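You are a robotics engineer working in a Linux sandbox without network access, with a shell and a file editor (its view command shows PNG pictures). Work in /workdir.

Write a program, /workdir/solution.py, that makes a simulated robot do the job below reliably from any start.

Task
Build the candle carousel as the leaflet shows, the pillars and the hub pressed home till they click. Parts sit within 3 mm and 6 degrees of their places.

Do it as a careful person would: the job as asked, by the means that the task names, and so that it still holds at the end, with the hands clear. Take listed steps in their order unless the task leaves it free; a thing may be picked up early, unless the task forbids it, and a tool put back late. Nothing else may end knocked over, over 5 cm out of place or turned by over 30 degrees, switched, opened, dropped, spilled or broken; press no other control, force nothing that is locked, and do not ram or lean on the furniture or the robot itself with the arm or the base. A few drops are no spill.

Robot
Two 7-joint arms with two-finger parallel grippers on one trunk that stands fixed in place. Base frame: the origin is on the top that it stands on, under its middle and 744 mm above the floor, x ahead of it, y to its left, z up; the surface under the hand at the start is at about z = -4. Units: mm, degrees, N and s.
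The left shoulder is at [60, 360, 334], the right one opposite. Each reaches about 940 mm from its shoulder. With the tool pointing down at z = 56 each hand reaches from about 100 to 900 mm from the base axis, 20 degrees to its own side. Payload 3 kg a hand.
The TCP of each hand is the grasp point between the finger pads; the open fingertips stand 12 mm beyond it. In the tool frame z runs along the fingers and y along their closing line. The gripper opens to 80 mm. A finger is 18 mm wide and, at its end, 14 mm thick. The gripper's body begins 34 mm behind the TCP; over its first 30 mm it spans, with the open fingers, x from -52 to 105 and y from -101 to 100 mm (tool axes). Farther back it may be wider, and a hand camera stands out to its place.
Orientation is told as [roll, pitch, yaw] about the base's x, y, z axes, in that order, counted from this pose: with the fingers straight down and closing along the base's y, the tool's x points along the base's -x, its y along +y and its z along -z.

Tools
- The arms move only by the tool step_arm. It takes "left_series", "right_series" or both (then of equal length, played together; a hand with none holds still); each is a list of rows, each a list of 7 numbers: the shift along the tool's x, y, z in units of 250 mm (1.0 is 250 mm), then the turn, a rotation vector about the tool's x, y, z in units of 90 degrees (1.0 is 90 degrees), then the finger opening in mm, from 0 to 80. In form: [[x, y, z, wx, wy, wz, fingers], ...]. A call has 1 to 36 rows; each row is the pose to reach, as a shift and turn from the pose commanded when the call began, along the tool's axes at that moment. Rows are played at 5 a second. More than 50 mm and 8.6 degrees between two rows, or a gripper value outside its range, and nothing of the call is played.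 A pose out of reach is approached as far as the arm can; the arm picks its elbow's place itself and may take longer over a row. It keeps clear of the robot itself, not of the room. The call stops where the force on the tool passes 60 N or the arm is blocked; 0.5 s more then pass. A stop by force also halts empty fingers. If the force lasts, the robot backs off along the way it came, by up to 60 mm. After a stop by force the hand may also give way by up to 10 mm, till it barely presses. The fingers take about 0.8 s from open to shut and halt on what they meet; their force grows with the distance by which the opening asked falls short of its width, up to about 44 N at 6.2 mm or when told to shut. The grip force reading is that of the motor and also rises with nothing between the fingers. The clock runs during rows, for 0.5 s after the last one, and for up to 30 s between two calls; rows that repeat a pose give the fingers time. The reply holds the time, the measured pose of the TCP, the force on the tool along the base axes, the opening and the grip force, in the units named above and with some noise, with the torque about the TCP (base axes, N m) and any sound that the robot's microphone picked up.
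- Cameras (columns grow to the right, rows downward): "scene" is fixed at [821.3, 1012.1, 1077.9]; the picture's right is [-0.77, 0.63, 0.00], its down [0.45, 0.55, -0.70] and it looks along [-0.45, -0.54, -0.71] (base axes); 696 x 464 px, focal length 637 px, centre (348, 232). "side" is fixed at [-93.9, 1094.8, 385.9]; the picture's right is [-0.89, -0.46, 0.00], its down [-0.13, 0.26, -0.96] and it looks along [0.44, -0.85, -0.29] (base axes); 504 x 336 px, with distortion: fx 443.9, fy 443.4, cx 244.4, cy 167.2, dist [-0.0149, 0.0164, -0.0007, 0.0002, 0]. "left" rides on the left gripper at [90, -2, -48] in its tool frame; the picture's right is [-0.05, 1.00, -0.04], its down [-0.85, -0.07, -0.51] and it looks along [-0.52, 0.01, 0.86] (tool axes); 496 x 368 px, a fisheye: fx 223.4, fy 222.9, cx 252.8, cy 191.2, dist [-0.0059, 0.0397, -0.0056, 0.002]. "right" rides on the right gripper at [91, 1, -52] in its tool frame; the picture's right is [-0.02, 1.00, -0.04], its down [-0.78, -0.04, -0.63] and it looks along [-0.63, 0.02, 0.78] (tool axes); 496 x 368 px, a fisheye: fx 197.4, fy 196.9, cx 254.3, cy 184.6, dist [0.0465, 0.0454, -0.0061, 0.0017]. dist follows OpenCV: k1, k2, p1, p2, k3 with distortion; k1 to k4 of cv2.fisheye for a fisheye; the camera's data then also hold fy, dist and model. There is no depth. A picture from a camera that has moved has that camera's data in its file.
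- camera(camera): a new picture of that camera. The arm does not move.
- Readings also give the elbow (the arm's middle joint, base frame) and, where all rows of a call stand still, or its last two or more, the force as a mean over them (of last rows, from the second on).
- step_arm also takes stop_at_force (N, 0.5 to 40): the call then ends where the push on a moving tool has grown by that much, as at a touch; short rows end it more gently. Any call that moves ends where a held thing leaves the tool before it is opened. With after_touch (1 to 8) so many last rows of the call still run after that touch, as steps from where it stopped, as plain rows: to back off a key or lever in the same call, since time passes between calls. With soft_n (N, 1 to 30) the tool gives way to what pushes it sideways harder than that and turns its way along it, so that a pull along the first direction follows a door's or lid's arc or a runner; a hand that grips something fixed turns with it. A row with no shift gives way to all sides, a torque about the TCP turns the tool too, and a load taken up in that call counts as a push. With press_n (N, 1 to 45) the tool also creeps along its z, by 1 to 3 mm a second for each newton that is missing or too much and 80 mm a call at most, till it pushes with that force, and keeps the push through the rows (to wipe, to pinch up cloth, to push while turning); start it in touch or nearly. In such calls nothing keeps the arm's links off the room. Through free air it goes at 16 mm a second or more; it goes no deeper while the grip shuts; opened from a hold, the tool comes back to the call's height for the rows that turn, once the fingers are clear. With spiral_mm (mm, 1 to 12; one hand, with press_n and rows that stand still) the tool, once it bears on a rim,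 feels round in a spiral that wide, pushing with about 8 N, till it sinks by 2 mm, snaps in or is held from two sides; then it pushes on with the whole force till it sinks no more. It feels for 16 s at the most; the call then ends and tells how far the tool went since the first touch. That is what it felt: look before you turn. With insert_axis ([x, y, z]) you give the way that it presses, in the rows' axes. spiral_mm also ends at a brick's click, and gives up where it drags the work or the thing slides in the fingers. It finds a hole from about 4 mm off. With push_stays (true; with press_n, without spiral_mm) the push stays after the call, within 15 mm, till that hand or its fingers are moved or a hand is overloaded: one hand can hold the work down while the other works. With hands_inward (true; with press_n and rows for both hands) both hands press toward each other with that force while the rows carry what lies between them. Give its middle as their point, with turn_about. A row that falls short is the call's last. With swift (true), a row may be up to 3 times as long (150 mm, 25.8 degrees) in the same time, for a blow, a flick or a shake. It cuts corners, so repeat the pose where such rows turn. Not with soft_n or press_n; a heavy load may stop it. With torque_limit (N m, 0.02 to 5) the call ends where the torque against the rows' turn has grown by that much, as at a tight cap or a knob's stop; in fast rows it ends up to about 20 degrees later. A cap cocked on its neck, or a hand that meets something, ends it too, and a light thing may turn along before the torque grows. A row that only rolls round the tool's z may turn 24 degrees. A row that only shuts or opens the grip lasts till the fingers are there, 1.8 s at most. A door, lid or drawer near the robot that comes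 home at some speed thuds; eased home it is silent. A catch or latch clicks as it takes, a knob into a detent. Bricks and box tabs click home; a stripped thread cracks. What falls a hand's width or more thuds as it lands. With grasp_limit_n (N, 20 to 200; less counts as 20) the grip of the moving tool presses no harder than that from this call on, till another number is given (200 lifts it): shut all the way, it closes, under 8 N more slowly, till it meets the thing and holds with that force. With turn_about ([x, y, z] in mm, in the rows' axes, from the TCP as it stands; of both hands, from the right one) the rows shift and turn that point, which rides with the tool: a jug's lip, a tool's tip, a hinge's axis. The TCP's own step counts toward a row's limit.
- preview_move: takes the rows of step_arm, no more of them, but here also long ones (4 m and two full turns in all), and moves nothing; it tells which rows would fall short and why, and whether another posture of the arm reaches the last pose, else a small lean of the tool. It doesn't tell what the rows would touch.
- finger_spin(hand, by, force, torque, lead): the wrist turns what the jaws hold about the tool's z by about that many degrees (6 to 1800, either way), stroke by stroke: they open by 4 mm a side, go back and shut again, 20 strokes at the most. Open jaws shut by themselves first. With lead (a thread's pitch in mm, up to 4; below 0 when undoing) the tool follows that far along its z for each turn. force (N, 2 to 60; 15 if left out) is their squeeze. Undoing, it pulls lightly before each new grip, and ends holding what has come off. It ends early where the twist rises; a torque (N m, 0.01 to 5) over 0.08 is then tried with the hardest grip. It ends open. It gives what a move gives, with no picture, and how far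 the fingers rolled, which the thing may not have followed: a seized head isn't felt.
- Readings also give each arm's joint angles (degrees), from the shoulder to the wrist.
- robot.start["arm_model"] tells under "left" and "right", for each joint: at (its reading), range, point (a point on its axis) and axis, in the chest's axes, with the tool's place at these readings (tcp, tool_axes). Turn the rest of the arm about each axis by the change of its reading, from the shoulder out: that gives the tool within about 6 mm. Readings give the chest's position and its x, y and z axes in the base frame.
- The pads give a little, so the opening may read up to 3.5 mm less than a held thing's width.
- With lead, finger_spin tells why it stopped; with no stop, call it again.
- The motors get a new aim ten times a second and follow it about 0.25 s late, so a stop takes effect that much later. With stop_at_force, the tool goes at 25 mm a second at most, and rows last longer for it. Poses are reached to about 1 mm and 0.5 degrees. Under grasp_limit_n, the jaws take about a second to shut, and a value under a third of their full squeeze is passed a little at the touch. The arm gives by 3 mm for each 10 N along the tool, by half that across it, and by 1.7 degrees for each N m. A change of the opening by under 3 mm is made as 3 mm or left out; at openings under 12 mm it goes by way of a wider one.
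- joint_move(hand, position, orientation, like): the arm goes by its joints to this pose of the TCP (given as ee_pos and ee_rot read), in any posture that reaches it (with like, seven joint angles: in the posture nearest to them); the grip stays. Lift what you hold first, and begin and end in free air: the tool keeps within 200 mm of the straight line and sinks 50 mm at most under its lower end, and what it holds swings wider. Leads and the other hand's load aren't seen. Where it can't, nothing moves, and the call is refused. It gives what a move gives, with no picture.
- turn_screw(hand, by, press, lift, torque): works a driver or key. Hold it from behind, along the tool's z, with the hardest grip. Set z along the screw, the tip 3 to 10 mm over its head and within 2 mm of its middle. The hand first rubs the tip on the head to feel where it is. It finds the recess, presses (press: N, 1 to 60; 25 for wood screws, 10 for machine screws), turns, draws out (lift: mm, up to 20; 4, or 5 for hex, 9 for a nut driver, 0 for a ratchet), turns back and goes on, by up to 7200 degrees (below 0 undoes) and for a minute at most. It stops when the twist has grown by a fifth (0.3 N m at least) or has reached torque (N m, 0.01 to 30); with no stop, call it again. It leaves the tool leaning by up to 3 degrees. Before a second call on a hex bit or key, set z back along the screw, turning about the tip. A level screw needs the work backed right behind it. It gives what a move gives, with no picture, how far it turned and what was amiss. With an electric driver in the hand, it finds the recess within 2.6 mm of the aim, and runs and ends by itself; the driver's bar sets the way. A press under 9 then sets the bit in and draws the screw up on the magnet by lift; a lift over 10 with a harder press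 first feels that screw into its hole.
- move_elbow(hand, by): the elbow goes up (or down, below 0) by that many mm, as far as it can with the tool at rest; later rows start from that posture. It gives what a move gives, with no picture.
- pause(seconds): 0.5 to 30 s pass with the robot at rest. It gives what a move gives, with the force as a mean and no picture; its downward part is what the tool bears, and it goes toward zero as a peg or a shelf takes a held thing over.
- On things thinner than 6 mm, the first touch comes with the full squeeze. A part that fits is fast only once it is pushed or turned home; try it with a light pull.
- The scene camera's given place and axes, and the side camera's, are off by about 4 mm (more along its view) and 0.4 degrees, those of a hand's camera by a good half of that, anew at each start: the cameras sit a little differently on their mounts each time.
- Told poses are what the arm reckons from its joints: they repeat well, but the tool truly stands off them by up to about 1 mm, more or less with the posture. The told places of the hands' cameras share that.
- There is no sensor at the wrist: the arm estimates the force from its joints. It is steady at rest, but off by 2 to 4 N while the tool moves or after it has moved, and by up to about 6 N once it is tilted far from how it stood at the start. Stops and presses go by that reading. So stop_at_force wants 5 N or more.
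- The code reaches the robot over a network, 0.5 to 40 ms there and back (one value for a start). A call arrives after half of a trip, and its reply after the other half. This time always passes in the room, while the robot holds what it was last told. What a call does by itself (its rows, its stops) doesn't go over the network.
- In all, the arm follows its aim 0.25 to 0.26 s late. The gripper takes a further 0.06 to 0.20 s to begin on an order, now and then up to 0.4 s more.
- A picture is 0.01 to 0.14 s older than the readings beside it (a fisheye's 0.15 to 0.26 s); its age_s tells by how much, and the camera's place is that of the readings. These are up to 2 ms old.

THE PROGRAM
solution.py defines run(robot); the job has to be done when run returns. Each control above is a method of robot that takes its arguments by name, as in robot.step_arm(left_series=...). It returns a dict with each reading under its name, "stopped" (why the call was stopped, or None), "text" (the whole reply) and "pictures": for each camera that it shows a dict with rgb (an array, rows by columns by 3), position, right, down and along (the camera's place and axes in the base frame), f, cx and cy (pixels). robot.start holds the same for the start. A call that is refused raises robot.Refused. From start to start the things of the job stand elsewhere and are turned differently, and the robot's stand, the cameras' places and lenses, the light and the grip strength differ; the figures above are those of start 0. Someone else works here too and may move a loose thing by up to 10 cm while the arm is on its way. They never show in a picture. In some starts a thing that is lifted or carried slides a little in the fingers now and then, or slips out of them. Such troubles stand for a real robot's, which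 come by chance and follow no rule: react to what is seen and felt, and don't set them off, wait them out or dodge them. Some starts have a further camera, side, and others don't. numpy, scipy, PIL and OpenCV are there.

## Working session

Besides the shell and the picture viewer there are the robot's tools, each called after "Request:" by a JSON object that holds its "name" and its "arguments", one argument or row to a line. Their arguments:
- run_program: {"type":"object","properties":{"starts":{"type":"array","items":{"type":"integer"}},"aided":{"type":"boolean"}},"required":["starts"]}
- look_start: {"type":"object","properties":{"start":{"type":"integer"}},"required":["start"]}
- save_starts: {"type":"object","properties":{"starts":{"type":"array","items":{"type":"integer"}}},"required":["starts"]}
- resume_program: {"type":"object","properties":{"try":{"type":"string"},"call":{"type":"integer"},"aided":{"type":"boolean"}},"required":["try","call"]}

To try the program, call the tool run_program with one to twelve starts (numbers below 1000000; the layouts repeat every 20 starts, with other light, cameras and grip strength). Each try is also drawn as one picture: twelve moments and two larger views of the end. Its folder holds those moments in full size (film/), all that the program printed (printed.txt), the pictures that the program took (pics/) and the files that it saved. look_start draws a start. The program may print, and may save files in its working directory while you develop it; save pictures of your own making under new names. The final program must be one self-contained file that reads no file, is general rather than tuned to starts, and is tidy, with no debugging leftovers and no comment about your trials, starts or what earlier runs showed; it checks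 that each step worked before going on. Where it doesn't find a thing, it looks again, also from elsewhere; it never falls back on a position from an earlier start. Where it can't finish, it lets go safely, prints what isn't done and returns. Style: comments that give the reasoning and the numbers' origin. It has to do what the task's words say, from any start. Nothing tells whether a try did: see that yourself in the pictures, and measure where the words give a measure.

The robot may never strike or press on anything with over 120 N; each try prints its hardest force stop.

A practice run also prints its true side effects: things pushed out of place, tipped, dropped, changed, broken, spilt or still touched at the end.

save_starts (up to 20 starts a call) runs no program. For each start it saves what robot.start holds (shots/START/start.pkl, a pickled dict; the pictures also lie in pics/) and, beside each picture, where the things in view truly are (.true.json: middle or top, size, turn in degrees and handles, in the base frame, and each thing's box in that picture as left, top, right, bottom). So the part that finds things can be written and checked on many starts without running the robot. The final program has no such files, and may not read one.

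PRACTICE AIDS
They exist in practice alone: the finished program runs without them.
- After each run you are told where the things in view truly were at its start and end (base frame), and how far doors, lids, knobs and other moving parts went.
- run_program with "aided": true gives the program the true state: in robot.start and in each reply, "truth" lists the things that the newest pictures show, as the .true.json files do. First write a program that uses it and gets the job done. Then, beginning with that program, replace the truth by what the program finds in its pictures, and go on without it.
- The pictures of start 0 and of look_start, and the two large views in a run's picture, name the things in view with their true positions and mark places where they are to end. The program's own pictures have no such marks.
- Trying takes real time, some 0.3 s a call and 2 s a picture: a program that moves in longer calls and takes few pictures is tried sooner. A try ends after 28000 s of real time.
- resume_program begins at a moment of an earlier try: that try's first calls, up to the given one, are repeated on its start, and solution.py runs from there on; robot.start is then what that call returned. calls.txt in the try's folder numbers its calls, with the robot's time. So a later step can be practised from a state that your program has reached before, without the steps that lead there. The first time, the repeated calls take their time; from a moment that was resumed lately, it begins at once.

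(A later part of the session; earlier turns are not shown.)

Request:
{"name": "run_program", "arguments": {
  "starts": [96,97,98,99,120,101,102,103,104,105,106,107]
}}

```text
start 96: the program ran to its end; ended at 1111 s after 959 calls; force stops 0; side effects: none; picture: runs/055_start96/film.png
truly, at the start (base frame, mm): carousel base middle [335.0, 9.0, 15.0], turned -46.0 degrees; spindle middle [461.0, 193.0, 98.0], turned -90.0 degrees; carousel disc middle [282.0, 206.0, 14.0], turned -155.0 degrees; fir tree middle [233.0, 290.0, 27.0], turned 131.0 degrees; toadstool middle [249.0, 386.0, 20.0], turned 55.0 degrees; wooden bell middle [272.0, 321.0, 21.0], turned 64.0 degrees; three-armed crown middle [412.0, -260.0, 19.0], turned 56.0 degrees; vane middle [269.0, -436.0, 21.0], turned -85.0 degrees; vane middle [316.0, -433.0, 21.0], turned -85.0 degrees; vane middle [362.0, -429.0, 21.0], turned -85.0 degrees; vane middle [409.0, -425.0, 21.0], turned -85.0 degrees; vane middle [455.0, -421.0, 21.0], turned -85.0 degrees; vane middle [501.0, -417.0, 21.0], turned -85.0 degrees; small red candle middle [370.0, 330.0, 32.0], turned -30.0 degrees; small red candle middle [349.0, 290.0, 32.0], turned -95.0 degrees; small red candle middle [347.0, 230.0, 32.0], turned 18.0 degrees
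truly, at the end (base frame, mm): carousel base middle [335.0, 9.0, 15.0], turned -46.0 degrees; spindle middle [336.0, 9.0, 114.0], turned -129.0 degrees; carousel disc middle [336.0, 9.0, 57.0], turned -164.0 degrees; fir tree middle [327.0, 40.0, 76.0], turned -135.0 degrees; toadstool middle [313.0, -15.0, 70.0], turned -132.0 degrees; wooden bell middle [367.0, 1.0, 70.0], turned 2.0 degrees; three-armed crown middle [340.0, -7.0, 180.0], turned -76.0 degrees; vane middle [317.0, -47.0, 237.0], turned -109.0 degrees; vane middle [376.0, -36.0, 236.0], turned -49.0 degrees; vane middle [297.0, 55.0, 236.0], turned 131.0 degrees; vane middle [356.0, 67.0, 235.0], turned 71.0 degrees; vane middle [277.0, -2.0, 236.0], turned -169.0 degrees; vane middle [396.0, 21.0, 235.0], turned 11.0 degrees; small red candle middle [282.0, -43.0, 48.0], turned -57.0 degrees; small red candle middle [317.0, 81.0, 48.0], turned 154.0 degrees; small red candle middle [407.0, -12.0, 48.0], turned 35.0 degrees

start 97: the program ran to its end; ended at 1095 s after 935 calls; force stops 0; side effects: none; picture: runs/055_start97/film.png
truly, at the start (base frame, mm): carousel base middle [368.0, 20.0, 16.0], turned -91.0 degrees; spindle middle [475.0, 227.0, 100.0], turned -83.0 degrees; carousel disc middle [277.0, 235.0, 15.0], turned -30.0 degrees; fir tree middle [220.0, 295.0, 28.0], turned 29.0 degrees; toadstool middle [269.0, 364.0, 22.0], turned 59.0 degrees; wooden bell middle [209.0, 395.0, 23.0], turned 80.0 degrees; three-armed crown middle [443.0, -241.0, 19.0], turned -70.0 degrees; vane middle [272.0, -460.0, 22.0], turned -81.0 degrees; vane middle [318.0, -453.0, 22.0], turned -81.0 degrees; vane middle [365.0, -446.0, 22.0], turned -81.0 degrees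; vane middle [411.0, -439.0, 22.0], turned -81.0 degrees; vane middle [458.0, -432.0, 22.0], turned -81.0 degrees; vane middle [504.0, -425.0, 22.0], turned -81.0 degrees; small red candle middle [367.0, 353.0, 33.0], turned 19.0 degrees; small red candle middle [372.0, 308.0, 33.0], turned 132.0 degrees; small red candle middle [377.0, 263.0, 33.0], turned -94.0 degrees
truly, at the end (base frame, mm): carousel base middle [367.0, 21.0, 16.0], turned -91.0 degrees; spindle middle [367.0, 22.0, 116.0], turned -124.0 degrees; carousel disc middle [366.0, 21.0, 59.0], turned -93.0 degrees; fir tree middle [333.0, 23.0, 78.0], turned -81.0 degrees; toadstool middle [382.0, -8.0, 72.0], turned 38.0 degrees; wooden bell middle [384.0, 49.0, 72.0], turned 34.0 degrees; three-armed crown middle [358.0, 7.0, 183.0], turned -121.0 degrees; vane middle [364.0, -38.0, 240.0], turned -93.0 degrees; vane middle [313.0, -5.0, 240.0], turned -153.0 degrees; vane middle [316.0, 56.0, 239.0], turned 147.0 degrees; vane middle [418.0, -10.0, 240.0], turned -33.0 degrees; vane middle [370.0, 84.0, 239.0], turned 87.0 degrees; vane middle [422.0, 50.0, 239.0], turned 27.0 degrees; small red candle middle [291.0, 23.0, 49.0], turned -67.0 degrees; small red candle middle [406.0, 85.0, 49.0], turned -50.0 degrees; small red candle middle [403.0, -45.0, 49.0], turned -60.0 degrees

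start 98: the program ran to its end; ended at 1173 s after 986 calls; force stops 0; side effects: none; picture: runs/055_start98/film.png
truly, at the start (base frame, mm): carousel base middle [367.0, -129.0, 15.0], turned -102.0 degrees; spindle middle [431.0, 104.0, 103.0], turned -89.0 degrees; carousel disc middle [220.0, 137.0, 14.0], turned -45.0 degrees; fir tree middle [243.0, 257.0, 28.0], turned -89.0 degrees; toadstool middle [195.0, 221.0, 21.0], turned 113.0 degrees; wooden bell middle [176.0, 298.0, 22.0], turned 34.0 degrees; three-armed crown middle [419.0, -408.0, 19.0], turned 83.0 degrees; vane middle [214.0, -549.0, 21.0], turned -90.0 degrees; vane middle [263.0, -549.0, 21.0], turned -90.0 degrees; vane middle [312.0, -549.0, 21.0], turned -90.0 degrees; vane middle [361.0, -548.0, 21.0], turned -90.0 degrees; vane middle [410.0, -548.0, 21.0], turned -90.0 degrees; vane middle [460.0, -547.0, 21.0], turned -90.0 degrees; small red candle middle [331.0, 245.0, 33.0], turned 163.0 degrees; small red candle middle [332.0, 198.0, 33.0], turned -61.0 degrees; small red candle middle [334.0, 151.0, 33.0], turned -145.0 degrees
truly, at the end (base frame, mm): carousel base middle [367.0, -129.0, 15.0], turned -102.0 degrees; spindle middle [367.0, -128.0, 120.0], turned -107.0 degrees; carousel disc middle [367.0, -129.0, 60.0], turned -104.0 degrees; fir tree middle [334.0, -120.0, 80.0], turned 101.0 degrees; toadstool middle [376.0, -161.0, 73.0], turned 93.0 degrees; wooden bell middle [391.0, -104.0, 73.0], turned 133.0 degrees; three-armed crown middle [385.0, -132.0, 189.0], turned -12.0 degrees; vane middle [352.0, -189.0, 249.0], turned -105.0 degrees; vane middle [306.0, -144.0, 249.0], turned -165.0 degrees; vane middle [323.0, -83.0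, 248.0], turned 135.0 degrees; vane middle [413.0, -173.0, 249.0], turned -45.0 degrees; vane middle [429.0, -111.0, 248.0], turned 15.0 degrees; vane middle [384.0, -66.0, 248.0], turned 75.0 degrees; small red candle middle [290.0, -113.0, 50.0], turned 91.0 degrees; small red candle middle [391.0, -203.0, 50.0], turned -2.0 degrees; small red candle middle [420.0, -71.0, 50.0], turned -50.0 degrees

start 99: the program ran to its end; ended at 1108 s after 964 calls; force stops 0; side effects: none; picture: runs/055_start99/film.png
truly, at the start (base frame, mm): carousel base middle [334.0, 27.0, 18.0], turned -101.0 degrees; spindle middle [515.0, 238.0, 106.0], turned -97.0 degrees; carousel disc middle [293.0, 279.0, 18.0], turned -22.0 degrees; fir tree middle [377.0, 405.0, 31.0], turned 164.0 degrees; toadstool middle [277.0, 374.0, 24.0], turned 114.0 degrees; wooden bell middle [283.0, 484.0, 25.0], turned -125.0 degrees; three-armed crown middle [376.0, -170.0, 15.0], turned -88.0 degrees; vane middle [213.0, -405.0, 25.0], turned -90.0 degrees; vane middle [262.0, -405.0, 25.0], turned -90.0 degrees; vane middle [311.0, -405.0, 25.0], turned -90.0 degrees; vane middle [360.0, -405.0, 25.0], turned -90.0 degrees; vane middle [409.0, -405.0, 25.0], turned -90.0 degrees; vane middle [457.0, -405.0, 25.0], turned -90.0 degrees; small red candle middle [438.0, 386.0, 37.0], turned -97.0 degrees; small red candle middle [431.0, 339.0, 37.0], turned -153.0 degrees; small red candle middle [425.0, 293.0, 37.0], turned -17.0 degrees
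truly, at the end (base frame, mm): carousel base middle [334.0, 27.0, 18.0], turned -102.0 degrees; spindle middle [334.0, 27.0, 123.0], turned -138.0 degrees; carousel disc middle [335.0, 27.0, 63.0], turned 17.0 degrees; fir tree middle [345.0, -6.0, 83.0], turned -40.0 degrees; toadstool middle [358.0, 52.0, 76.0], turned -169.0 degrees; wooden bell middle [301.0, 35.0, 77.0], turned 47.0 degrees; three-armed crown middle [322.0, 14.0, 192.0], turned -132.0 degrees; vane middle [395.0, 46.0, 251.0], turned 17.0 degrees; vane middle [320.0, -34.0, 251.0], turned -103.0 degrees; vane middle [274.0, 9.0, 251.0], turned -163.0 degrees; vane middle [380.0, -16.0, 251.0], turned -43.0 degrees; vane middle [288.0, 70.0, 251.0], turned 137.0 degrees; vane middle [348.0, 89.0, 251.0], turned 77.0 degrees; small red candle middle [258.0, 43.0, 53.0], turned -134.0 degrees; small red candle middle [386.0, 86.0, 53.0], turned 26.0 degrees; small red candle middle [359.0, -47.0, 53.0], turned 18.0 degrees

start 120: the program ran to its end; ended at 1145 s after 973 calls; force stops 0; side effects: none; picture: runs/055_start120/film.png
truly, at the start (base frame, mm): carousel base middle [362.0, 183.0, 17.0], turned -105.0 degrees; spindle middle [481.0, 424.0, 100.0], turned -81.0 degrees; carousel disc middle [292.0, 418.0, 16.0], turned -76.0 degrees; fir tree middle [227.0, 486.0, 29.0], turned -48.0 degrees; toadstool middle [205.0, 581.0, 23.0], turned 109.0 degrees; wooden bell middle [306.0, 544.0, 24.0], turned 148.0 degrees; three-armed crown middle [416.0, -66.0, 19.0], turned 76.0 degrees; vane middle [229.0, -225.0, 23.0], turned -95.0 degrees; vane middle [275.0, -229.0, 23.0], turned -95.0 degrees; vane middle [321.0, -234.0, 23.0], turned -95.0 degrees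; vane middle [367.0, -238.0, 23.0], turned -95.0 degrees; vane middle [413.0, -242.0, 23.0], turned -95.0 degrees; vane middle [459.0, -247.0, 23.0], turned -95.0 degrees; small red candle middle [352.0, 531.0, 34.0], turned -41.0 degrees; small red candle middle [351.0, 491.0, 34.0], turned -1.0 degrees; small red candle middle [363.0, 449.0, 34.0], turned 20.0 degrees
truly, at the end (base frame, mm): carousel base middle [362.0, 184.0, 17.0], turned -105.0 degrees; spindle middle [362.0, 184.0, 116.0], turned -120.0 degrees; carousel disc middle [363.0, 184.0, 60.0], turned -104.0 degrees; fir tree middle [332.0, 192.0, 78.0], turned 166.0 degrees; toadstool middle [371.0, 153.0, 72.0], turned 17.0 degrees; wooden bell middle [385.0, 207.0, 73.0], turned 111.0 degrees; three-armed crown middle [350.0, 172.0, 181.0], turned -135.0 degrees; vane middle [305.0, 167.0, 237.0], turned -164.0 degrees; vane middle [420.0, 199.0, 237.0], turned 16.0 degrees; vane middle [405.0, 141.0, 237.0], turned -44.0 degrees; vane middle [377.0, 241.0, 237.0], turned 76.0 degrees; vane middle [348.0, 125.0, 237.0], turned -104.0 degrees; vane middle [320.0, 225.0, 237.0], turned 136.0 degrees; small red candle middle [415.0, 236.0, 50.0], turned -103.0 degrees; small red candle middle [291.0, 204.0, 50.0], turned -39.0 degrees; small red candle middle [381.0, 113.0, 50.0], turned -53.0 degrees

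start 101: the program ran to its end; ended at 1114 s after 962 calls; force stops 0; side effects: none; picture: runs/055_start101/film.png
truly, at the start (base frame, mm): carousel base middle [347.0, -68.0, 19.0], turned -66.0 degrees; spindle middle [455.0, 191.0, 104.0], turned -97.0 degrees; carousel disc middle [263.0, 238.0, 18.0], turned 39.0 degrees; fir tree middle [237.0, 403.0, 31.0], turned 124.0 degrees; toadstool middle [214.0, 341.0, 24.0], turned 172.0 degrees; wooden bell middle [280.0, 373.0, 25.0], turned -32.0 degrees; three-armed crown middle [385.0, -327.0, 23.0], turned -99.0 degrees; vane middle [188.0, -423.0, 25.0], turned -99.0 degrees; vane middle [235.0, -430.0, 25.0], turned -99.0 degrees; vane middle [282.0, -437.0, 25.0], turned -99.0 degrees; vane middle [329.0, -444.0, 25.0], turned -99.0 degrees; vane middle [376.0, -451.0, 25.0], turned -99.0 degrees; vane middle [423.0, -458.0, 25.0], turned -99.0 degrees; small red candle middle [379.0, 340.0, 36.0], turned -65.0 degrees; small red candle middle [348.0, 306.0, 36.0], turned -52.0 degrees; small red candle middle [356.0, 226.0, 36.0], turned 5.0 degrees
truly, at the end (base frame, mm): carousel base middle [348.0, -68.0, 19.0], turned -67.0 degrees; spindle middle [348.0, -68.0, 120.0], turned -133.0 degrees; carousel disc middle [348.0, -68.0, 62.0], turned 159.0 degrees; fir tree middle [361.0, -36.0, 82.0], turned -177.0 degrees; toadstool middle [316.0, -73.0, 74.0], turned 60.0 degrees; wooden bell middle [369.0, -94.0, 76.0], turned -101.0 degrees; three-armed crown middle [364.0, -61.0, 188.0], turned 23.0 degrees; vane middle [312.0, -118.0, 244.0], turned -124.0 degrees; vane middle [373.0, -123.0, 245.0], turned -65.0 degrees; vane middle [320.0, -12.0, 244.0], turned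 115.0 degrees; vane middle [285.0, -63.0, 244.0], turned 175.0 degrees; vane middle [381.0, -17.0, 245.0], turned 55.0 degrees; vane middle [408.0, -73.0, 245.0], turned -5.0 degrees; small red candle middle [358.0, 8.0, 52.0], turned 141.0 degrees; small red candle middle [410.0, -113.0, 53.0], turned 66.0 degrees; small red candle middle [279.0, -99.0, 52.0], turned -117.0 degrees

start 102: the program ran to its end; ended at 1194 s after 1022 calls; force stops 0; side effects: none; picture: runs/055_start102/film.png
truly, at the start (base frame, mm): carousel base middle [368.0, 30.0, 20.0], turned -81.0 degrees; spindle middle [478.0, 236.0, 106.0], turned -87.0 degrees; carousel disc middle [292.0, 244.0, 19.0], turned -8.0 degrees; fir tree middle [250.0, 397.0, 33.0], turned -27.0 degrees; toadstool middle [241.0, 318.0, 26.0], turned 119.0 degrees; wooden bell middle [299.0, 367.0, 27.0], turned 170.0 degrees; three-armed crown middle [471.0, -229.0, 25.0], turned -90.0 degrees; vane middle [290.0, -355.0, 27.0], turned -90.0 degrees; vane middle [338.0, -355.0, 27.0], turned -90.0 degrees; vane middle [386.0, -354.0, 27.0], turned -90.0 degrees; vane middle [433.0, -354.0, 27.0], turned -90.0 degrees; vane middle [481.0, -354.0, 27.0], turned -90.0 degrees; vane middle [529.0, -353.0, 27.0], turned -90.0 degrees; small red candle middle [384.0, 371.0, 38.0], turned -171.0 degrees; small red candle middle [361.0, 337.0, 38.0], turned 164.0 degrees; small red candle middle [388.0, 279.0, 38.0], turned 102.0 degrees
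truly, at the end (base frame, mm): carousel base middle [368.0, 32.0, 20.0], turned -81.0 degrees; spindle middle [368.0, 31.0, 122.0], turned -118.0 degrees; carousel disc middle [367.0, 31.0, 64.0], turned -81.0 degrees; fir tree middle [335.0, 26.0, 83.0], turned -161.0 degrees; toadstool middle [389.0, 5.0, 76.0], turned 163.0 degrees; wooden bell middle [379.0, 62.0, 78.0], turned -170.0 degrees; three-armed crown middle [362.0, 15.0, 190.0], turned -111.0 degrees; vane middle [319.0, -7.0, 247.0], turned -143.0 degrees; vane middle [417.0, 68.0, 247.0], turned 37.0 degrees; vane middle [376.0, -31.0, 246.0], turned -83.0 degrees; vane middle [425.0, 7.0, 246.0], turned -23.0 degrees; vane middle [312.0, 54.0, 247.0], turned 157.0 degrees; vane middle [361.0, 92.0, 247.0], turned 97.0 degrees; small red candle middle [292.0, 19.0, 54.0], turned -101.0 degrees; small red candle middle [395.0, 103.0, 54.0], turned -68.0 degrees; small red candle middle [416.0, -27.0, 54.0], turned 100.0 degrees

start 103: the program ran to its end; ended at 1170 s after 984 calls; force stops 0; side effects: none; picture: runs/055_start103/film.png
truly, at the start (base frame, mm): carousel base middle [327.0, 5.0, 16.0], turned -105.0 degrees; spindle middle [485.0, 197.0, 99.0], turned -85.0 degrees; carousel disc middle [288.0, 190.0, 15.0], turned 21.0 degrees; fir tree middle [264.0, 276.0, 28.0], turned 85.0 degrees; toadstool middle [272.0, 345.0, 21.0], turned 19.0 degrees; wooden bell middle [241.0, 370.0, 22.0], turned -85.0 degrees; three-armed crown middle [436.0, -254.0, 20.0], turned -15.0 degrees; vane middle [260.0, -456.0, 22.0], turned -81.0 degrees; vane middle [307.0, -449.0, 22.0], turned -81.0 degrees; vane middle [353.0, -442.0, 22.0], turned -81.0 degrees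; vane middle [399.0, -435.0, 22.0], turned -81.0 degrees; vane middle [445.0, -428.0, 22.0], turned -81.0 degrees; vane middle [491.0, -421.0, 22.0], turned -81.0 degrees; small red candle middle [381.0, 325.0, 33.0], turned -85.0 degrees; small red candle middle [385.0, 280.0, 33.0], turned 59.0 degrees; small red candle middle [389.0, 236.0, 33.0], turned 96.0 degrees
truly, at the end (base frame, mm): carousel base middle [384.0, -70.0, 16.0], turned -108.0 degrees; spindle middle [385.0, -70.0, 115.0], turned -112.0 degrees; carousel disc middle [384.0, -70.0, 59.0], turned 131.0 degrees; fir tree middle [410.0, -49.0, 77.0], turned 149.0 degrees; toadstool middle [354.0, -59.0, 71.0], turned -132.0 degrees; wooden bell middle [390.0, -102.0, 72.0], turned -168.0 degrees; three-armed crown middle [381.0, -53.0, 182.0], turned 102.0 degrees; vane middle [327.0, -85.0, 238.0], turned -166.0 degrees; vane middle [445.0, -55.0, 237.0], turned 14.0 degrees; vane middle [344.0, -27.0, 238.0], turned 134.0 degrees; vane middle [428.0, -113.0, 237.0], turned -46.0 degrees; vane middle [370.0, -128.0, 238.0], turned -106.0 degrees; vane middle [402.0, -12.0, 237.0], turned 74.0 degrees; small red candle middle [313.0, -47.0, 49.0], turned -177.0 degrees; small red candle middle [400.0, -143.0, 49.0], turned 126.0 degrees; small red candle middle [440.0, -20.0, 49.0], turned -171.0 degrees

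start 104: the program ran to its end; ended at 1103 s after 949 calls; force stops 0; side effects: none; picture: runs/055_start104/film.png
truly, at the start (base frame, mm): carousel base middle [349.0, -104.0, 18.0], turned -54.0 degrees; spindle middle [510.0, 120.0, 102.0], turned -94.0 degrees; carousel disc middle [329.0, 153.0, 18.0], turned -173.0 degrees; fir tree middle [362.0, 276.0, 31.0], turned 59.0 degrees; toadstool middle [314.0, 224.0, 24.0], turned -159.0 degrees; wooden bell middle [303.0, 300.0, 25.0], turned 143.0 degrees; three-armed crown middle [437.0, -325.0, 19.0], turned 143.0 degrees; vane middle [219.0, -476.0, 25.0], turned -105.0 degrees; vane middle [264.0, -488.0, 25.0], turned -105.0 degrees; vane middle [309.0, -500.0, 25.0], turned -105.0 degrees; vane middle [354.0, -512.0, 25.0], turned -105.0 degrees; vane middle [399.0, -524.0, 25.0], turned -105.0 degrees; vane middle [444.0, -537.0, 25.0], turned -105.0 degrees; small red candle middle [448.0, 241.0, 36.0], turned 105.0 degrees; small red candle middle [425.0, 215.0, 36.0], turned -94.0 degrees; small red candle middle [437.0, 147.0, 36.0], turned 17.0 degrees
truly, at the end (base frame, mm): carousel base middle [348.0, -105.0, 18.0], turned -53.0 degrees; spindle middle [348.0, -105.0, 118.0], turned -126.0 degrees; carousel disc middle [348.0, -105.0, 61.0], turned 63.0 degrees; fir tree middle [378.0, -120.0, 80.0], turned 81.0 degrees; toadstool middle [347.0, -73.0, 73.0], turned 154.0 degrees; wooden bell middle [321.0, -123.0, 74.0], turned -26.0 degrees; three-armed crown middle [350.0, -121.0, 184.0], turned -83.0 degrees; vane middle [382.0, -153.0, 240.0], turned -55.0 degrees; vane middle [287.0, -110.0, 240.0], turned -175.0 degrees; vane middle [322.0, -159.0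, 240.0], turned -115.0 degrees; vane middle [407.0, -98.0, 240.0], turned 5.0 degrees; vane middle [372.0, -49.0, 240.0], turned 65.0 degrees; vane middle [312.0, -55.0, 240.0], turned 125.0 degrees; small red candle middle [288.0, -150.0, 52.0], turned 71.0 degrees; small red candle middle [417.0, -134.0, 52.0], turned -9.0 degrees; small red candle middle [340.0, -31.0, 52.0], turned -151.0 degrees

start 105: the program ran to its end; ended at 1090 s after 917 calls; force stops 0; side effects: none; picture: runs/055_start105/film.png
truly, at the start (base frame, mm): carousel base middle [355.0, -36.0, 16.0], turned -109.0 degrees; spindle middle [470.0, 148.0, 101.0], turned -96.0 degrees; carousel disc middle [282.0, 203.0, 15.0], turned 4.0 degrees; fir tree middle [327.0, 305.0, 28.0], turned 1.0 degrees; toadstool middle [250.0, 288.0, 22.0], turned -153.0 degrees; wooden bell middle [244.0, 371.0, 23.0], turned -140.0 degrees; three-armed crown middle [403.0, -296.0, 20.0], turned -96.0 degrees; vane middle [199.0, -390.0, 23.0], turned -103.0 degrees; vane middle [245.0, -401.0, 22.0], turned -103.0 degrees; vane middle [291.0, -411.0, 22.0], turned -103.0 degrees; vane middle [337.0, -422.0, 23.0], turned -103.0 degrees; vane middle [383.0, -433.0, 22.0], turned -103.0 degrees; vane middle [429.0, -443.0, 22.0], turned -103.0 degrees; small red candle middle [395.0, 294.0, 34.0], turned 71.0 degrees; small red candle middle [390.0, 249.0, 34.0], turned 83.0 degrees; small red candle middle [374.0, 177.0, 34.0], turned 5.0 degrees
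truly, at the end (base frame, mm): carousel base middle [355.0, -35.0, 16.0], turned -109.0 degrees; spindle middle [354.0, -35.0, 117.0], turned -124.0 degrees; carousel disc middle [354.0, -35.0, 60.0], turned 130.0 degrees; fir tree middle [380.0, -14.0, 79.0], turned 162.0 degrees; toadstool middle [323.0, -24.0, 72.0], turned 8.0 degrees; wooden bell middle [361.0, -68.0, 73.0], turned -142.0 degrees; three-armed crown middle [341.0, -47.0, 184.0], turned -139.0 degrees; vane middle [395.0, -81.0, 241.0], turned -47.0 degrees; vane middle [312.0, 9.0, 240.0], turned 133.0 degrees; vane middle [413.0, -22.0, 241.0], turned 13.0 degrees; vane middle [371.0, 22.0, 241.0], turned 73.0 degrees; vane middle [335.0, -94.0, 240.0], turned -107.0 degrees; vane middle [294.0, -49.0, 240.0], turned -167.0 degrees; small red candle middle [369.0, -110.0, 50.0], turned 42.0 degrees; small red candle middle [283.0, -10.0, 50.0], turned -19.0 degrees; small red candle middle [412.0, 14.0, 50.0], turned -147.0 degrees

start 106: the program ran to its end; ended at 1107 s after 956 calls; force stops 0; side effects: none; picture: runs/055_start106/film.png
truly, at the start (base frame, mm): carousel base middle [302.0, 40.0, 18.0], turned -74.0 degrees; spindle middle [467.0, 223.0, 104.0], turned -90.0 degrees; carousel disc middle [261.0, 242.0, 17.0], turned 22.0 degrees; fir tree middle [307.0, 369.0, 31.0], turned -127.0 degrees; toadstool middle [247.0, 323.0, 24.0], turned -1.0 degrees; wooden bell middle [223.0, 421.0, 25.0], turned 6.0 degrees; three-armed crown middle [354.0, -256.0, 22.0], turned -67.0 degrees; vane middle [248.0, -459.0, 24.0], turned -69.0 degrees; vane middle [293.0, -441.0, 24.0], turned -69.0 degrees; vane middle [338.0, -424.0, 25.0], turned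 -69.0 degrees; vane middle [382.0, -406.0, 25.0], turned -69.0 degrees; vane middle [427.0, -389.0, 25.0], turned -69.0 degrees; vane middle [472.0, -371.0, 25.0], turned -69.0 degrees; small red candle middle [346.0, 367.0, 36.0], turned -148.0 degrees; small red candle middle [372.0, 314.0, 36.0], turned -140.0 degrees; small red candle middle [372.0, 268.0, 36.0], turned 19.0 degrees
truly, at the end (base frame, mm): carousel base middle [302.0, 41.0, 18.0], turned -74.0 degrees; spindle middle [303.0, 41.0, 121.0], turned -126.0 degrees; carousel disc middle [302.0, 40.0, 62.0], turned 166.0 degrees; fir tree middle [310.0, 73.0, 81.0], turned -92.0 degrees; toadstool middle [271.0, 31.0, 75.0], turned -109.0 degrees; wooden bell middle [327.0, 17.0, 76.0], turned -15.0 degrees; three-armed crown middle [320.0, 46.0, 189.0], turned 16.0 degrees; vane middle [260.0, -3.0, 247.0], turned -134.0 degrees; vane middle [321.0, -18.0, 247.0], turned -74.0 degrees; vane middle [243.0, 57.0, 247.0], turned 166.0 degrees; vane middle [347.0, 86.0, 246.0], turned 46.0 degrees; vane middle [286.0, 101.0, 247.0], turned 106.0 degrees; vane middle [364.0, 27.0, 246.0], turned -14.0 degrees; small red candle middle [321.0, 115.0, 52.0], turned -72.0 degrees; small red candle middle [228.0, 19.0, 52.0], turned 176.0 degrees; small red candle middle [357.0, -13.0, 52.0], turned 60.0 degrees

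start 107: the program ran to its end; ended at 1148 s after 985 calls; force stops 0; side effects: none; picture: runs/055_start107/film.png
truly, at the start (base frame, mm): carousel base middle [397.0, -70.0, 21.0], turned -80.0 degrees; spindle middle [419.0, 125.0, 105.0], turned -101.0 degrees; carousel disc middle [225.0, 180.0, 20.0], turned -114.0 degrees; fir tree middle [287.0, 284.0, 33.0], turned 80.0 degrees; toadstool middle [203.0, 252.0, 26.0], turned -99.0 degrees; wooden bell middle [236.0, 333.0, 27.0], turned 6.0 degrees; three-armed crown middle [398.0, -365.0, 25.0], turned 114.0 degrees; vane middle [224.0, -525.0, 27.0], turned -97.0 degrees; vane middle [271.0, -531.0, 27.0], turned -97.0 degrees; vane middle [318.0, -537.0, 27.0], turned -97.0 degrees; vane middle [364.0, -542.0, 27.0], turned -97.0 degrees; vane middle [411.0, -548.0, 27.0], turned -97.0 degrees; vane middle [458.0, -554.0, 27.0], turned -97.0 degrees; small red candle middle [353.0, 275.0, 38.0], turned 106.0 degrees; small red candle middle [345.0, 230.0, 38.0], turned -170.0 degrees; small red candle middle [336.0, 186.0, 38.0], turned 95.0 degrees
truly, at the end (base frame, mm): carousel base middle [397.0, -69.0, 21.0], turned -80.0 degrees; spindle middle [398.0, -69.0, 121.0], turned -123.0 degrees; carousel disc middle [398.0, -69.0, 64.0], turned -72.0 degrees; fir tree middle [366.0, -80.0, 83.0], turned -69.0 degrees; toadstool middle [422.0, -91.0, 76.0], turned -81.0 degrees; wooden bell middle [404.0, -36.0, 77.0], turned -12.0 degrees; three-armed crown middle [387.0, -56.0, 188.0], turned 130.0 degrees; vane middle [357.0, -113.0, 245.0], turned -133.0 degrees; vane middle [339.0, -55.0, 245.0], turned 167.0 degrees; vane middle [417.0, -127.0, 245.0],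 turned -73.0 degrees; vane middle [440.0, -23.0, 244.0], turned 47.0 degrees; vane middle [380.0, -10.0, 245.0], turned 107.0 degrees; vane middle [458.0, -82.0, 245.0], turned -13.0 degrees; small red candle middle [323.0, -83.0, 54.0], turned 55.0 degrees; small red candle middle [446.0, -127.0, 54.0], turned -113.0 degrees; small red candle middle [423.0, 2.0, 54.0], turned -39.0 degrees
```

```bash
cd /workdir && dev/sum.sh 055 14 130 | grep -v "RETURNED\|!! side" ; for d in runs/055_*; do echo -n "$(grep -c "heard: snap" $d/printed.txt) "; done; ls shots | sort -n | tr '\n' ' '
```

```text
== 055_start96
[512 604s] !! pillar: the pillar slid in the fingers
[959 1111s] !! The carousel is built.
== 055_start97
[935 1095s] !! The carousel is built.
== 055_start98
[667 819s] !! the vane is not where it was
[673 826s] !! vane: something was moved
[986 1173s] !! The carousel is built.
== 055_start99
[964 1108s] !! The carousel is built.
== 055_start101
[214 286s] !! check toadstool agr 0.58 n 49 in seat [-0.4 -0.3 -0.1] lean 0.5 yaw 60.0 
[962 1114s] !! The carousel is built.
== 055_start102
[1022 1194s] !! The carousel is built.
== 055_start103
[64 106s] !! the base is not where it was
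[984 1170s] !! The carousel is built.
== 055_start104
[949 1103s] !! The carousel is built.
== 055_start105
[917 1090s] !! The carousel is built.
== 055_start106
[69 113s] !! spindle: a close look calls for another plan
[112 166s] !! the disc is not where it was
[121 178s] !! disc: something was moved
[956 1106s] !! The carousel is built.
== 055_start107
[985 1148s] !! The carousel is built.
== 055_start120
[973 1145s] !! The carousel is built.
4 4 4 4 4 4 4 4 4 4 4 4 0 1 2 3 4 5 6 7 8 9 10 11 12 13 14 15 16 17 18 19 
```

```bash
cd /workdir && cat > dev/t91.py <<'E'
from views import views
import cv2,glob,os,numpy as np,pickle
out={}
for d in sorted(glob.glob('/workdir/runs/05[145]_start*')):
    run=os.path.basename(d); G,b,V=views(run); w=b.world; L=w.the('leaflet'); s=L.shape.scale
    ys,zs=np.arange(207,-207,-1.),np.arange(297,0,-1.)
    P=G['apply'](L.pose,G['apply'](G['SHEET'],G['grid']([0],ys,zs))*s).reshape(len(ys),len(zs),3).transpose(1,0,2)
    best=None
    for n,v in V.items():
        if n>130: break
        px=v.pixels(P[::10,::10]); ok=v.shows(px)&np.isinf(v.cast(v.hand,v.tool,P[::10,::10])[0])
        sc=ok.mean()**6*cv2.contourArea(cv2.convexHull(px[ok].astype(np.float32))) if ok.sum()>5 else 0
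        if best is None or sc>best[0]: best=sc,v
    v=best[1]; im=G['View'].sample(v.rgb,v.pixels(P)); out[run]=(255*np.clip(im/np.percentile(im,97),0,1)).astype(np.uint8)[:,:,::-1].copy()
pickle.dump(out,open('/tmp/leaf.pkl','wb'))
E
cd dev && python3 t91.py && cd .. && rm -f v/a.png && python3 - <<'E'
import pickle,cv2,numpy as np
o=pickle.load(open('/tmp/leaf.pkl','rb'))
ks=[k for k in o if int(k.split('start')[1]) in (72,73,74,75,76,77,78,79,92,93,94,95,96,97,98,99,101,103,107,120)]
ims=[]
for k in ks:
    im=cv2.resize(o[k],(380,272),interpolation=cv2.INTER_AREA); cv2.putText(im,k[9:],(320,20),0,0.6,(0,0,255),2); ims.append(im)
cv2.imwrite('v/a.png',np.vstack([np.hstack(ims[i:i+4]) for i in range(0,20,4)]))
E
grep -h "check disc" runs/05[145]_*/printed.txt | awk '{print $6}' | sort -n | head -5 | tr '\n' ' '
```

```text
0.84 0.91 0.92 0.93 0.93 
```

View /workdir/v/a.png

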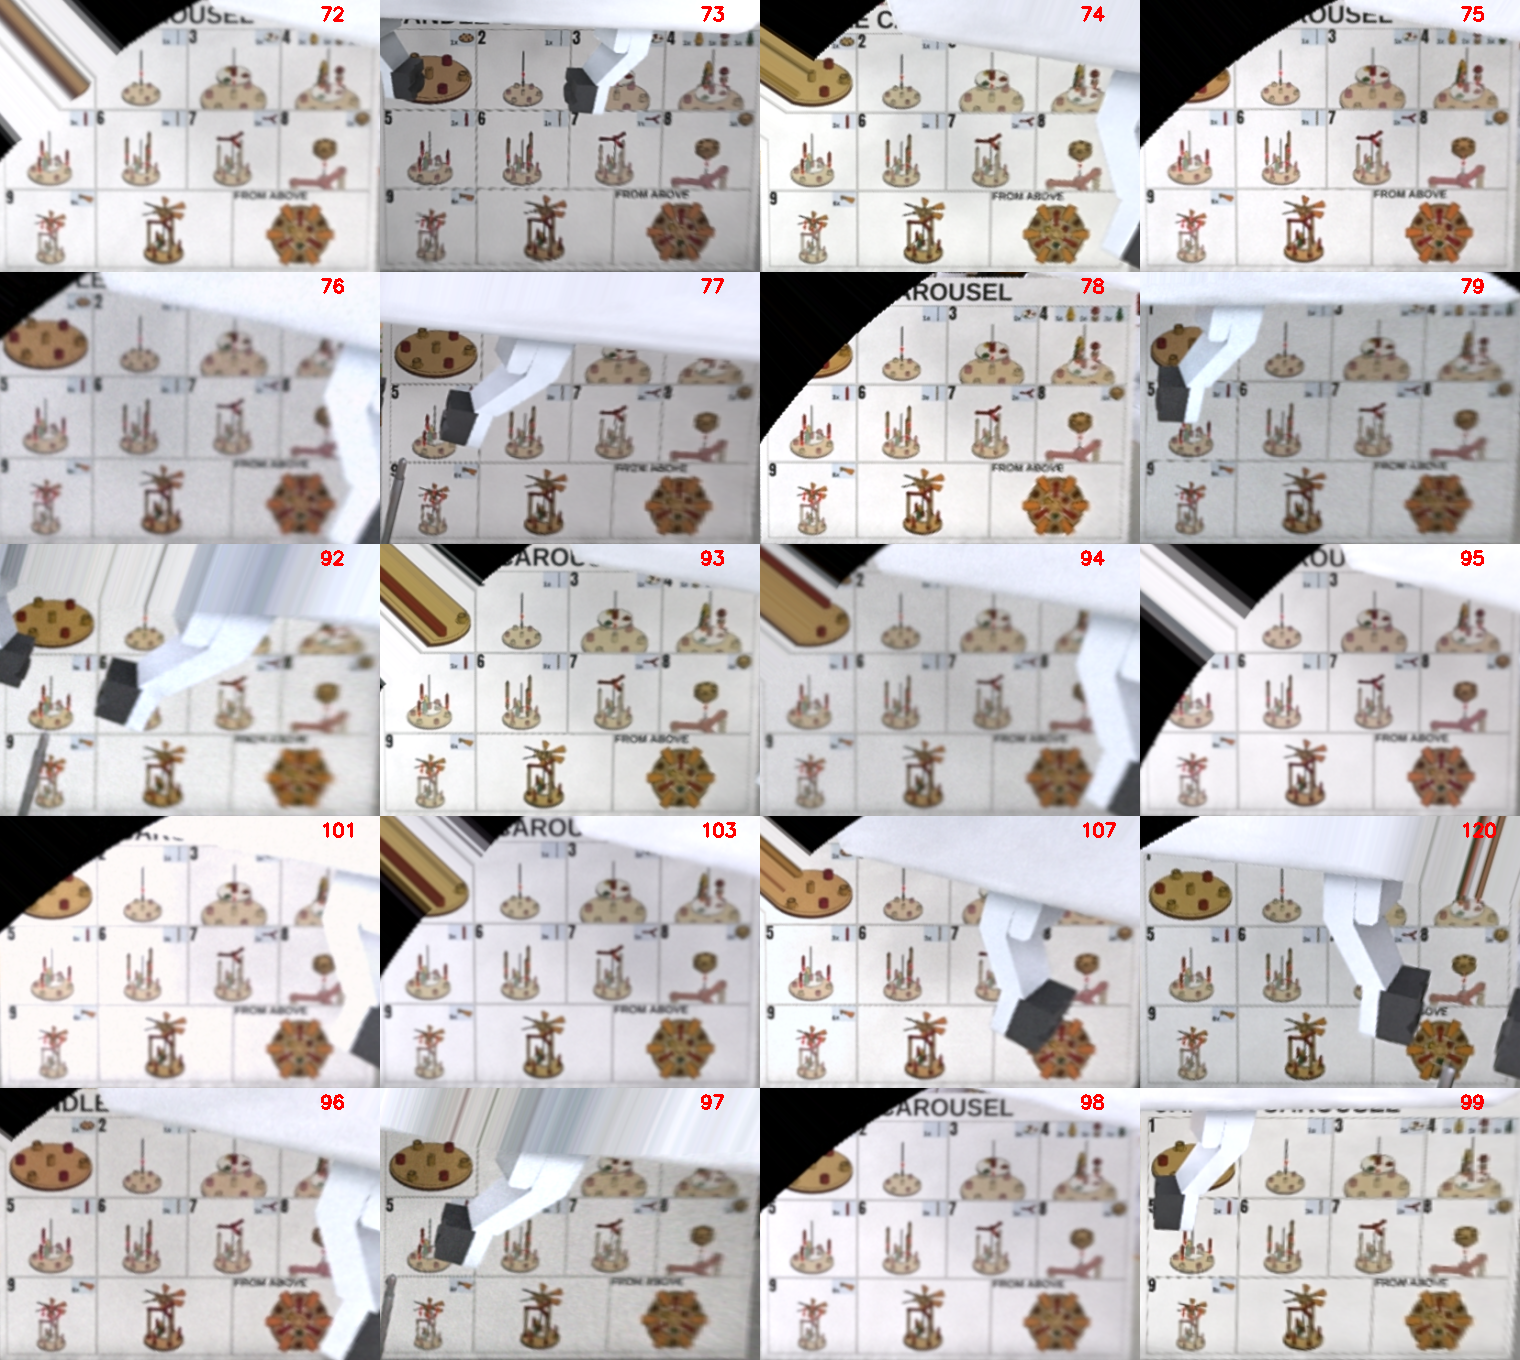

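```bash
cd /workdir && cat dev/kinsim.py | cut -c1-260
```

```text
"kinsim.py from to [drop|kind] [v]: plans and travels on jittered layouts with an ideal robot and no vision"
import sys,glob,pickle,types,time,subprocess,os,io,zlib,traceback
p=f'/tmp/ks_{os.getpid()}.py'; subprocess.run(['python3','/workdir/dev/build.py','final','out='+p],capture_output=True)
H=open('/workdir/dev/hooks.py').read()
exec(compile(open(p).read(),p,'exec')); exec(H[H.index('class Un('):H.index('def snap(')]); exec(H[H.index('def upgrade('):H.index('real_run=')])
import builtins; np.set_printoptions(suppress=True,precision=1,linewidth=200)
LAY={}
for f in sorted(glob.glob('/workdir/runs/019_*/snaps.pkl')+glob.glob('/workdir/runs/02[16]_*/snaps.pkl')+glob.glob('/workdir/runs/033_*/snaps.pkl')): LAY[int(f.split('start')[1].split('/')[0])%20]=f
MODE=sys.argv[3] if len(sys.argv)>3 else ''; V='v' in sys.argv[3:]
class Fake:
    class Refused(Exception): pass
    def reply(s,stopped=None):
        o={'stopped':stopped}
        for a in B.arms:
            T=s.T[a.name]; o.update({a.name+'_ee_rot':Rotation.from_matrix(T[:3,:3]@FINGERS_DOWN).as_euler('xyz',degrees=True),a.name+'_ee_pos':T[:3,3],a.name+'_joint angles':s.q[a.name],a.name+'_wrist_force':(0,0,0),a.name+'_gripper_width':s.w[a.name]})
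        return o
    def pause(s,seconds): return s.reply()
    def joint_move(s,hand,position,orientation,like):
        a=B.arms[hand=='right']; s.q[hand]=vec(*like); s.T[hand]=a.chain.forward(s.q[hand])[0]; return s.reply()
    def step_arm(s,**k):
        hand='left' if 'left_series' in k else 'right'; a=B.arms[hand=='right']; T0=s.T[hand]
        for r in np.array(k[hand+'_series']):
            T=T0@pose(r[:3]*250,turn(r[3:6]*90)); q=a.chain.solve(T,s.q[hand])
            if q is None:
                if V: builtins.print('     stuck',T0[:3,3],s.T[hand][:3,3],T[:3,3],s.q[hand],[f.name for f in traceback.extract_stack()[-7:-3]])
                break
            s.q[hand],s.T[hand],s.w[hand]=q,T,r[6] or s.shut[hand]
        return s.reply()
LOG=[]
def print(*a):
    LOG.append(' '.join(map(str,a)))
    if V: builtins.print('   ',*a)
NS=types.SimpleNamespace
Arm.look=lambda s:NS(); Lookout.watch=lambda s,a:NS(); Builder.sight=lambda s,t,v:NS(pose=t.pose); Builder.check=lambda s,*a:None
Builder.sight_held=lambda s,*a,**k:None; Builder.press=lambda s,a,seat:a.heard.add('snap')
if os.environ.get('ACROSS'):
    def sh(s,*a,**k):
        t=time.process_time(); o=s.arm.other; P=[]; Arm.look=lambda a:P.append((a.pose[:3,3].round(),a.joints.round())) or NS()
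        v=o.look_across(s.arm.held.middle); builtins.print(s.arm.held.kind[:4],round(norm(P[0][0]-s.arm.held.middle)) if v else 'NONE',f'{time.process_time()-t:.0f}s',end='; ')
    Builder.sight_held=sh
def loc(s,t,views,*a): t.lost=not views; return bool(views)
Lookout.locate=loc; World.rack_has_risen=lambda *a:False
opick,oplace=Builder.pick,Builder.place
def drop(w,th,centre,spread,standing=False):
    sh=th.shape
    for _ in range(500):
        if standing: T=upright(th.pose[:3,3]*UP,rng.uniform(0,360))
        else:
            rests=[d for d in sh.rests if (abs(d[2])<0.7 or th.kind in THREADED+('vane',))]
            R=turn(UP*rng.uniform(0,360))@turn_onto(rests[rng.integers(len(rests))]+1e-6,-UP)
            T=pose((*-(R@sh.middle)[:2],w.table+4.8-(sh.skin@R[2]).min()),R)
        T=shifted(T,(*(centre[:2]+rng.normal(size=2)*spread),0)); spread*=1.01
        b=w.obstacles([th,w.the('tray')]); tr=w.the('tray')
        if sh.distance(apply(inverse(T),b[:,:3])).min()>(8 if standing else 0.5) and tr.shape.distance(apply(inverse(tr.pose)@T,sh.skin)).min()>-1.5 and apply(T,sh.skin)[:,0].min()>170: return T
    return th.pose
def pick(s,stand,grip):
    global DROP
    th=stand.subject; COST.append((round(stand.cost+stand.strain),'pick '+th.kind))
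    if V: builtins.print('PICK',th.kind,stand.arm.name,stand.tool[:3,3].round(),stand.tool[:3,2],round(stand.cost,1),round(stand.strain,1),stand.posture.round(),grip.point)
    home=th.pose; opick(s,stand,grip)
    if DROP and th.kind==DROP[0]:
        DROP[1]-=1
        if DROP[1]<0:
            DROP=None; th.attach(None); th.pose=home; th.pose=drop(s.world,th,th.middle,30); th.lost=True; th.staged=False; stand.arm.grip(30)
            raise Slipped(f'DROP {th.kind} {th.middle.round()} z {th.pose[:3,2]}')
def place(s,stand):
    k=stand.arm.held.kind; COST.append((round(stand.cost+stand.strain),'place '+k))
    if V: builtins.print('PLACE',k,stand.arm.name,stand.tool[:3,3].round(),stand.tool[:3,2],round(stand.cost,1),round(stand.strain,1),stand.posture.round())
    oplace(s,stand)
    if KIND and not DROP and all(t.seat in s.seats.values() for kk in (SPOTS if KIND in SPOTS else [KIND]) for t in s.world.all(kk)): raise Done()
otake=Builder.take_hold
def take(s,stand,grip): REC.shut[stand.arm.name]=grip.width*s.world.scale-1; otake(s,stand,grip)
Builder.take_hold=take
class Done(BaseException): pass
Builder.pick,Builder.place=pick,place
ok=0
for seed in range(int(sys.argv[1]),int(sys.argv[2])):
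    rng=np.random.default_rng(seed); REC=Fake(); S=pickle.load(open(LAY.get(seed%20,LAY[3]),'rb')); B=Un(io.BytesIO(zlib.decompress(S[min(S)]))).load(); upgrade(B); w=B.world
    B.lookout=Lookout(w,B.arms)
    REC.q={a.name:a.joints for a in B.arms}; REC.T={a.name:a.pose for a in B.arms}; REC.w={a.name:a.width for a in B.arms}; REC.shut={}
    if seed>=20:
        figs=[w.the(k) for k in SPOTS]; ps=[t.pose for t in figs]
        for t,i in zip(figs,rng.permutation(3)): t.pose=ps[i]
        for t in figs+w.all('hub')+w.all('disc'):
            for _ in range(20):
                T=shifted(t.pose,(*rng.uniform(-10,10,2),0))
                if t.shape.distance(apply(inverse(T),w.obstacles([t,w.the('tray')])[:,:3])).min()>14: t.pose=T; break
        for k in ('base','disc','hub'): w.the(k).pose=w.the(k).pose@upright((0,0,0),rng.uniform(0,360))
        M=upright((*rng.uniform(-15,15,2),0),rng.uniform(-1.5,1.5))
        for t in w.things: t.pose=M@t.pose
    KIND=DROP=None
    if MODE not in ('','v'):
        KIND=str(rng.choice(['spindle','disc',*SPOTS,'candle','pillar','crown','hub','vane'] if MODE=='drop' else list(SPOTS) if MODE=='fig' else [MODE])); DROP=[KIND,rng.integers(COUNTS[KIND])]
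        for step in STEPS:
            if any(p[0]==KIND for p in step): break
            for seat in B.open_seats(step):
                t=next(t for t in w.all(seat.kind) if not t.seat); t.attach(seat.owner,seat); t.pose=seat.pose
    LOG.clear(); COST=[]; t0=time.process_time(); res='ok'
    try: B.build(); B.park()
    except Done: pass
    except Failed as e: res='FAILED'
    except Exception: res='CRASH '+traceback.format_exc()[-600:]
    ok+=res=='ok'; u=[l for i,l in enumerate(LOG) if l not in LOG[:i]]
    if res!='ok' or len(LOG)>bool(KIND)*2 or V: builtins.print(seed,res,f'{time.process_time()-t0:.0f}s',len(LOG),u[:5],max(COST,default=''),flush=True)
builtins.print('ok',ok)
```

```bash
cd /workdir/dev && export OMP_NUM_THREADS=1 && (timeout 560 python3 kinsim.py 300 320 > /tmp/k1.txt 2>&1 & timeout 560 python3 kinsim.py 320 340 > /tmp/k2.txt 2>&1; wait); cut -c1-260 /tmp/k1.txt /tmp/k2.txt
```

```text
(no output)
```

```bash
cd /workdir/dev && pgrep -fa kinsim; export OMP_NUM_THREADS=1; (setsid nohup python3 kinsim.py 300 330 > /tmp/k1.txt 2>&1 &) ; (setsid nohup python3 kinsim.py 330 360 > /tmp/k2.txt 2>&1 &) ; sleep 5; cd ..; awk 'length>120 {print FILENAME":"FNR": "$0}' src/*.py; cat dev/ed.py
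```

```text
src/f_vision.py:227:     score = sum(Outline(view, shape, pose(pivot - UP * height), [*others, *view.load]).scores(poses, 2)[0] for view in views)
src/f_vision.py:256:             lines = [Outline(view, shape, T, hiding[view], offset=offset) for view in views for shape, offset in members]
src/g_world.py:70:     collar, shaft = apply(T, grid(range(-4, 5, 2), range(-4, 5, 2), range(24, 31))), apply(T, grid([0], [0], range(40, 170)))
src/g_world.py:72:                     and np.median(norm(View.sample(view.tint, view.pixels(shaft))[:, :2])) < 0.1 for view in views]) > 0.6
src/g_world.py:147:         """The poses, over the origin, in which it may lie after a fall: on the table, on something or across its edge."""
src/g_world.py:209:                 seen = likeliest(self.sight_loose(kind, views, seen.pose @ upright((0, 0, 0), yaw)) for yaw in (0, 120, 240))
src/g_world.py:245:             found += [(seen, shape) for seen in self.search("leaflet", views, self.the("base").middle + (330, 0, 0), 260)]
src/g_world.py:287:             free &= np.isinf(view.cast(thing.shape, T, points)[0]) & np.isinf(view.cast(view.hand, view.tool, points)[0])
src/h_arm.py:230:             easy = self.chain.is_easy(joints) and self.link_gap(joints, balls) > min(0, self.link_gap(self.joints, balls))
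src/h_arm.py:312:             choices = (shifted(here, polar(distance, ahead + side * angle, up)) for up in (0, 15) for angle in (60, 90, 30))
src/i_plan.py:110:                 if arm.gap(self.hand, T, self.balls) < 0 or (shift[:2].any() and arm.gap(arm.hand(40), T, self.balls) < 2):
src/i_plan.py:124:         """The tool's pose at the thing as it was seen last. The hub is round, so the turn of its holes doesn't count."""
src/i_plan.py:133:         """What the posture adds to the cost: a swung or folded elbow, a twisted or straight wrist leave few ways out."""
src/i_plan.py:244:         moves += [Move(40 + stand.cost + abs(tilt) / 10 + norm(stand.tool[:3, 3] - thing.middle) / 10, stand, None, grip)
src/i_plan.py:271:     """Yields tool poses, over the carousel, at which the held part points to the other hand as far as the fingers do."""
def sub(f,a,b):
    import glob
    p=glob.glob(f'/workdir/src/{f}*.py')[0] if '/' not in f else f; s=open(p).read()
    assert s.count(a)==1,(f,s.count(a),a[:80]); open(p,'w').write(s.replace(a,b))
def span(f,a,z,b):
    "replace from a up to (not including) z"
    import glob
    p=glob.glob(f'/workdir/src/{f}*.py')[0] if '/' not in f else f; s=open(p).read()
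    assert s.count(a)==1,(f,s.count(a),a[:80]); i=s.index(a); j=s.index(z,i+1) if z else len(s); open(p,'w').write(s[:i]+b+s[j:])
```

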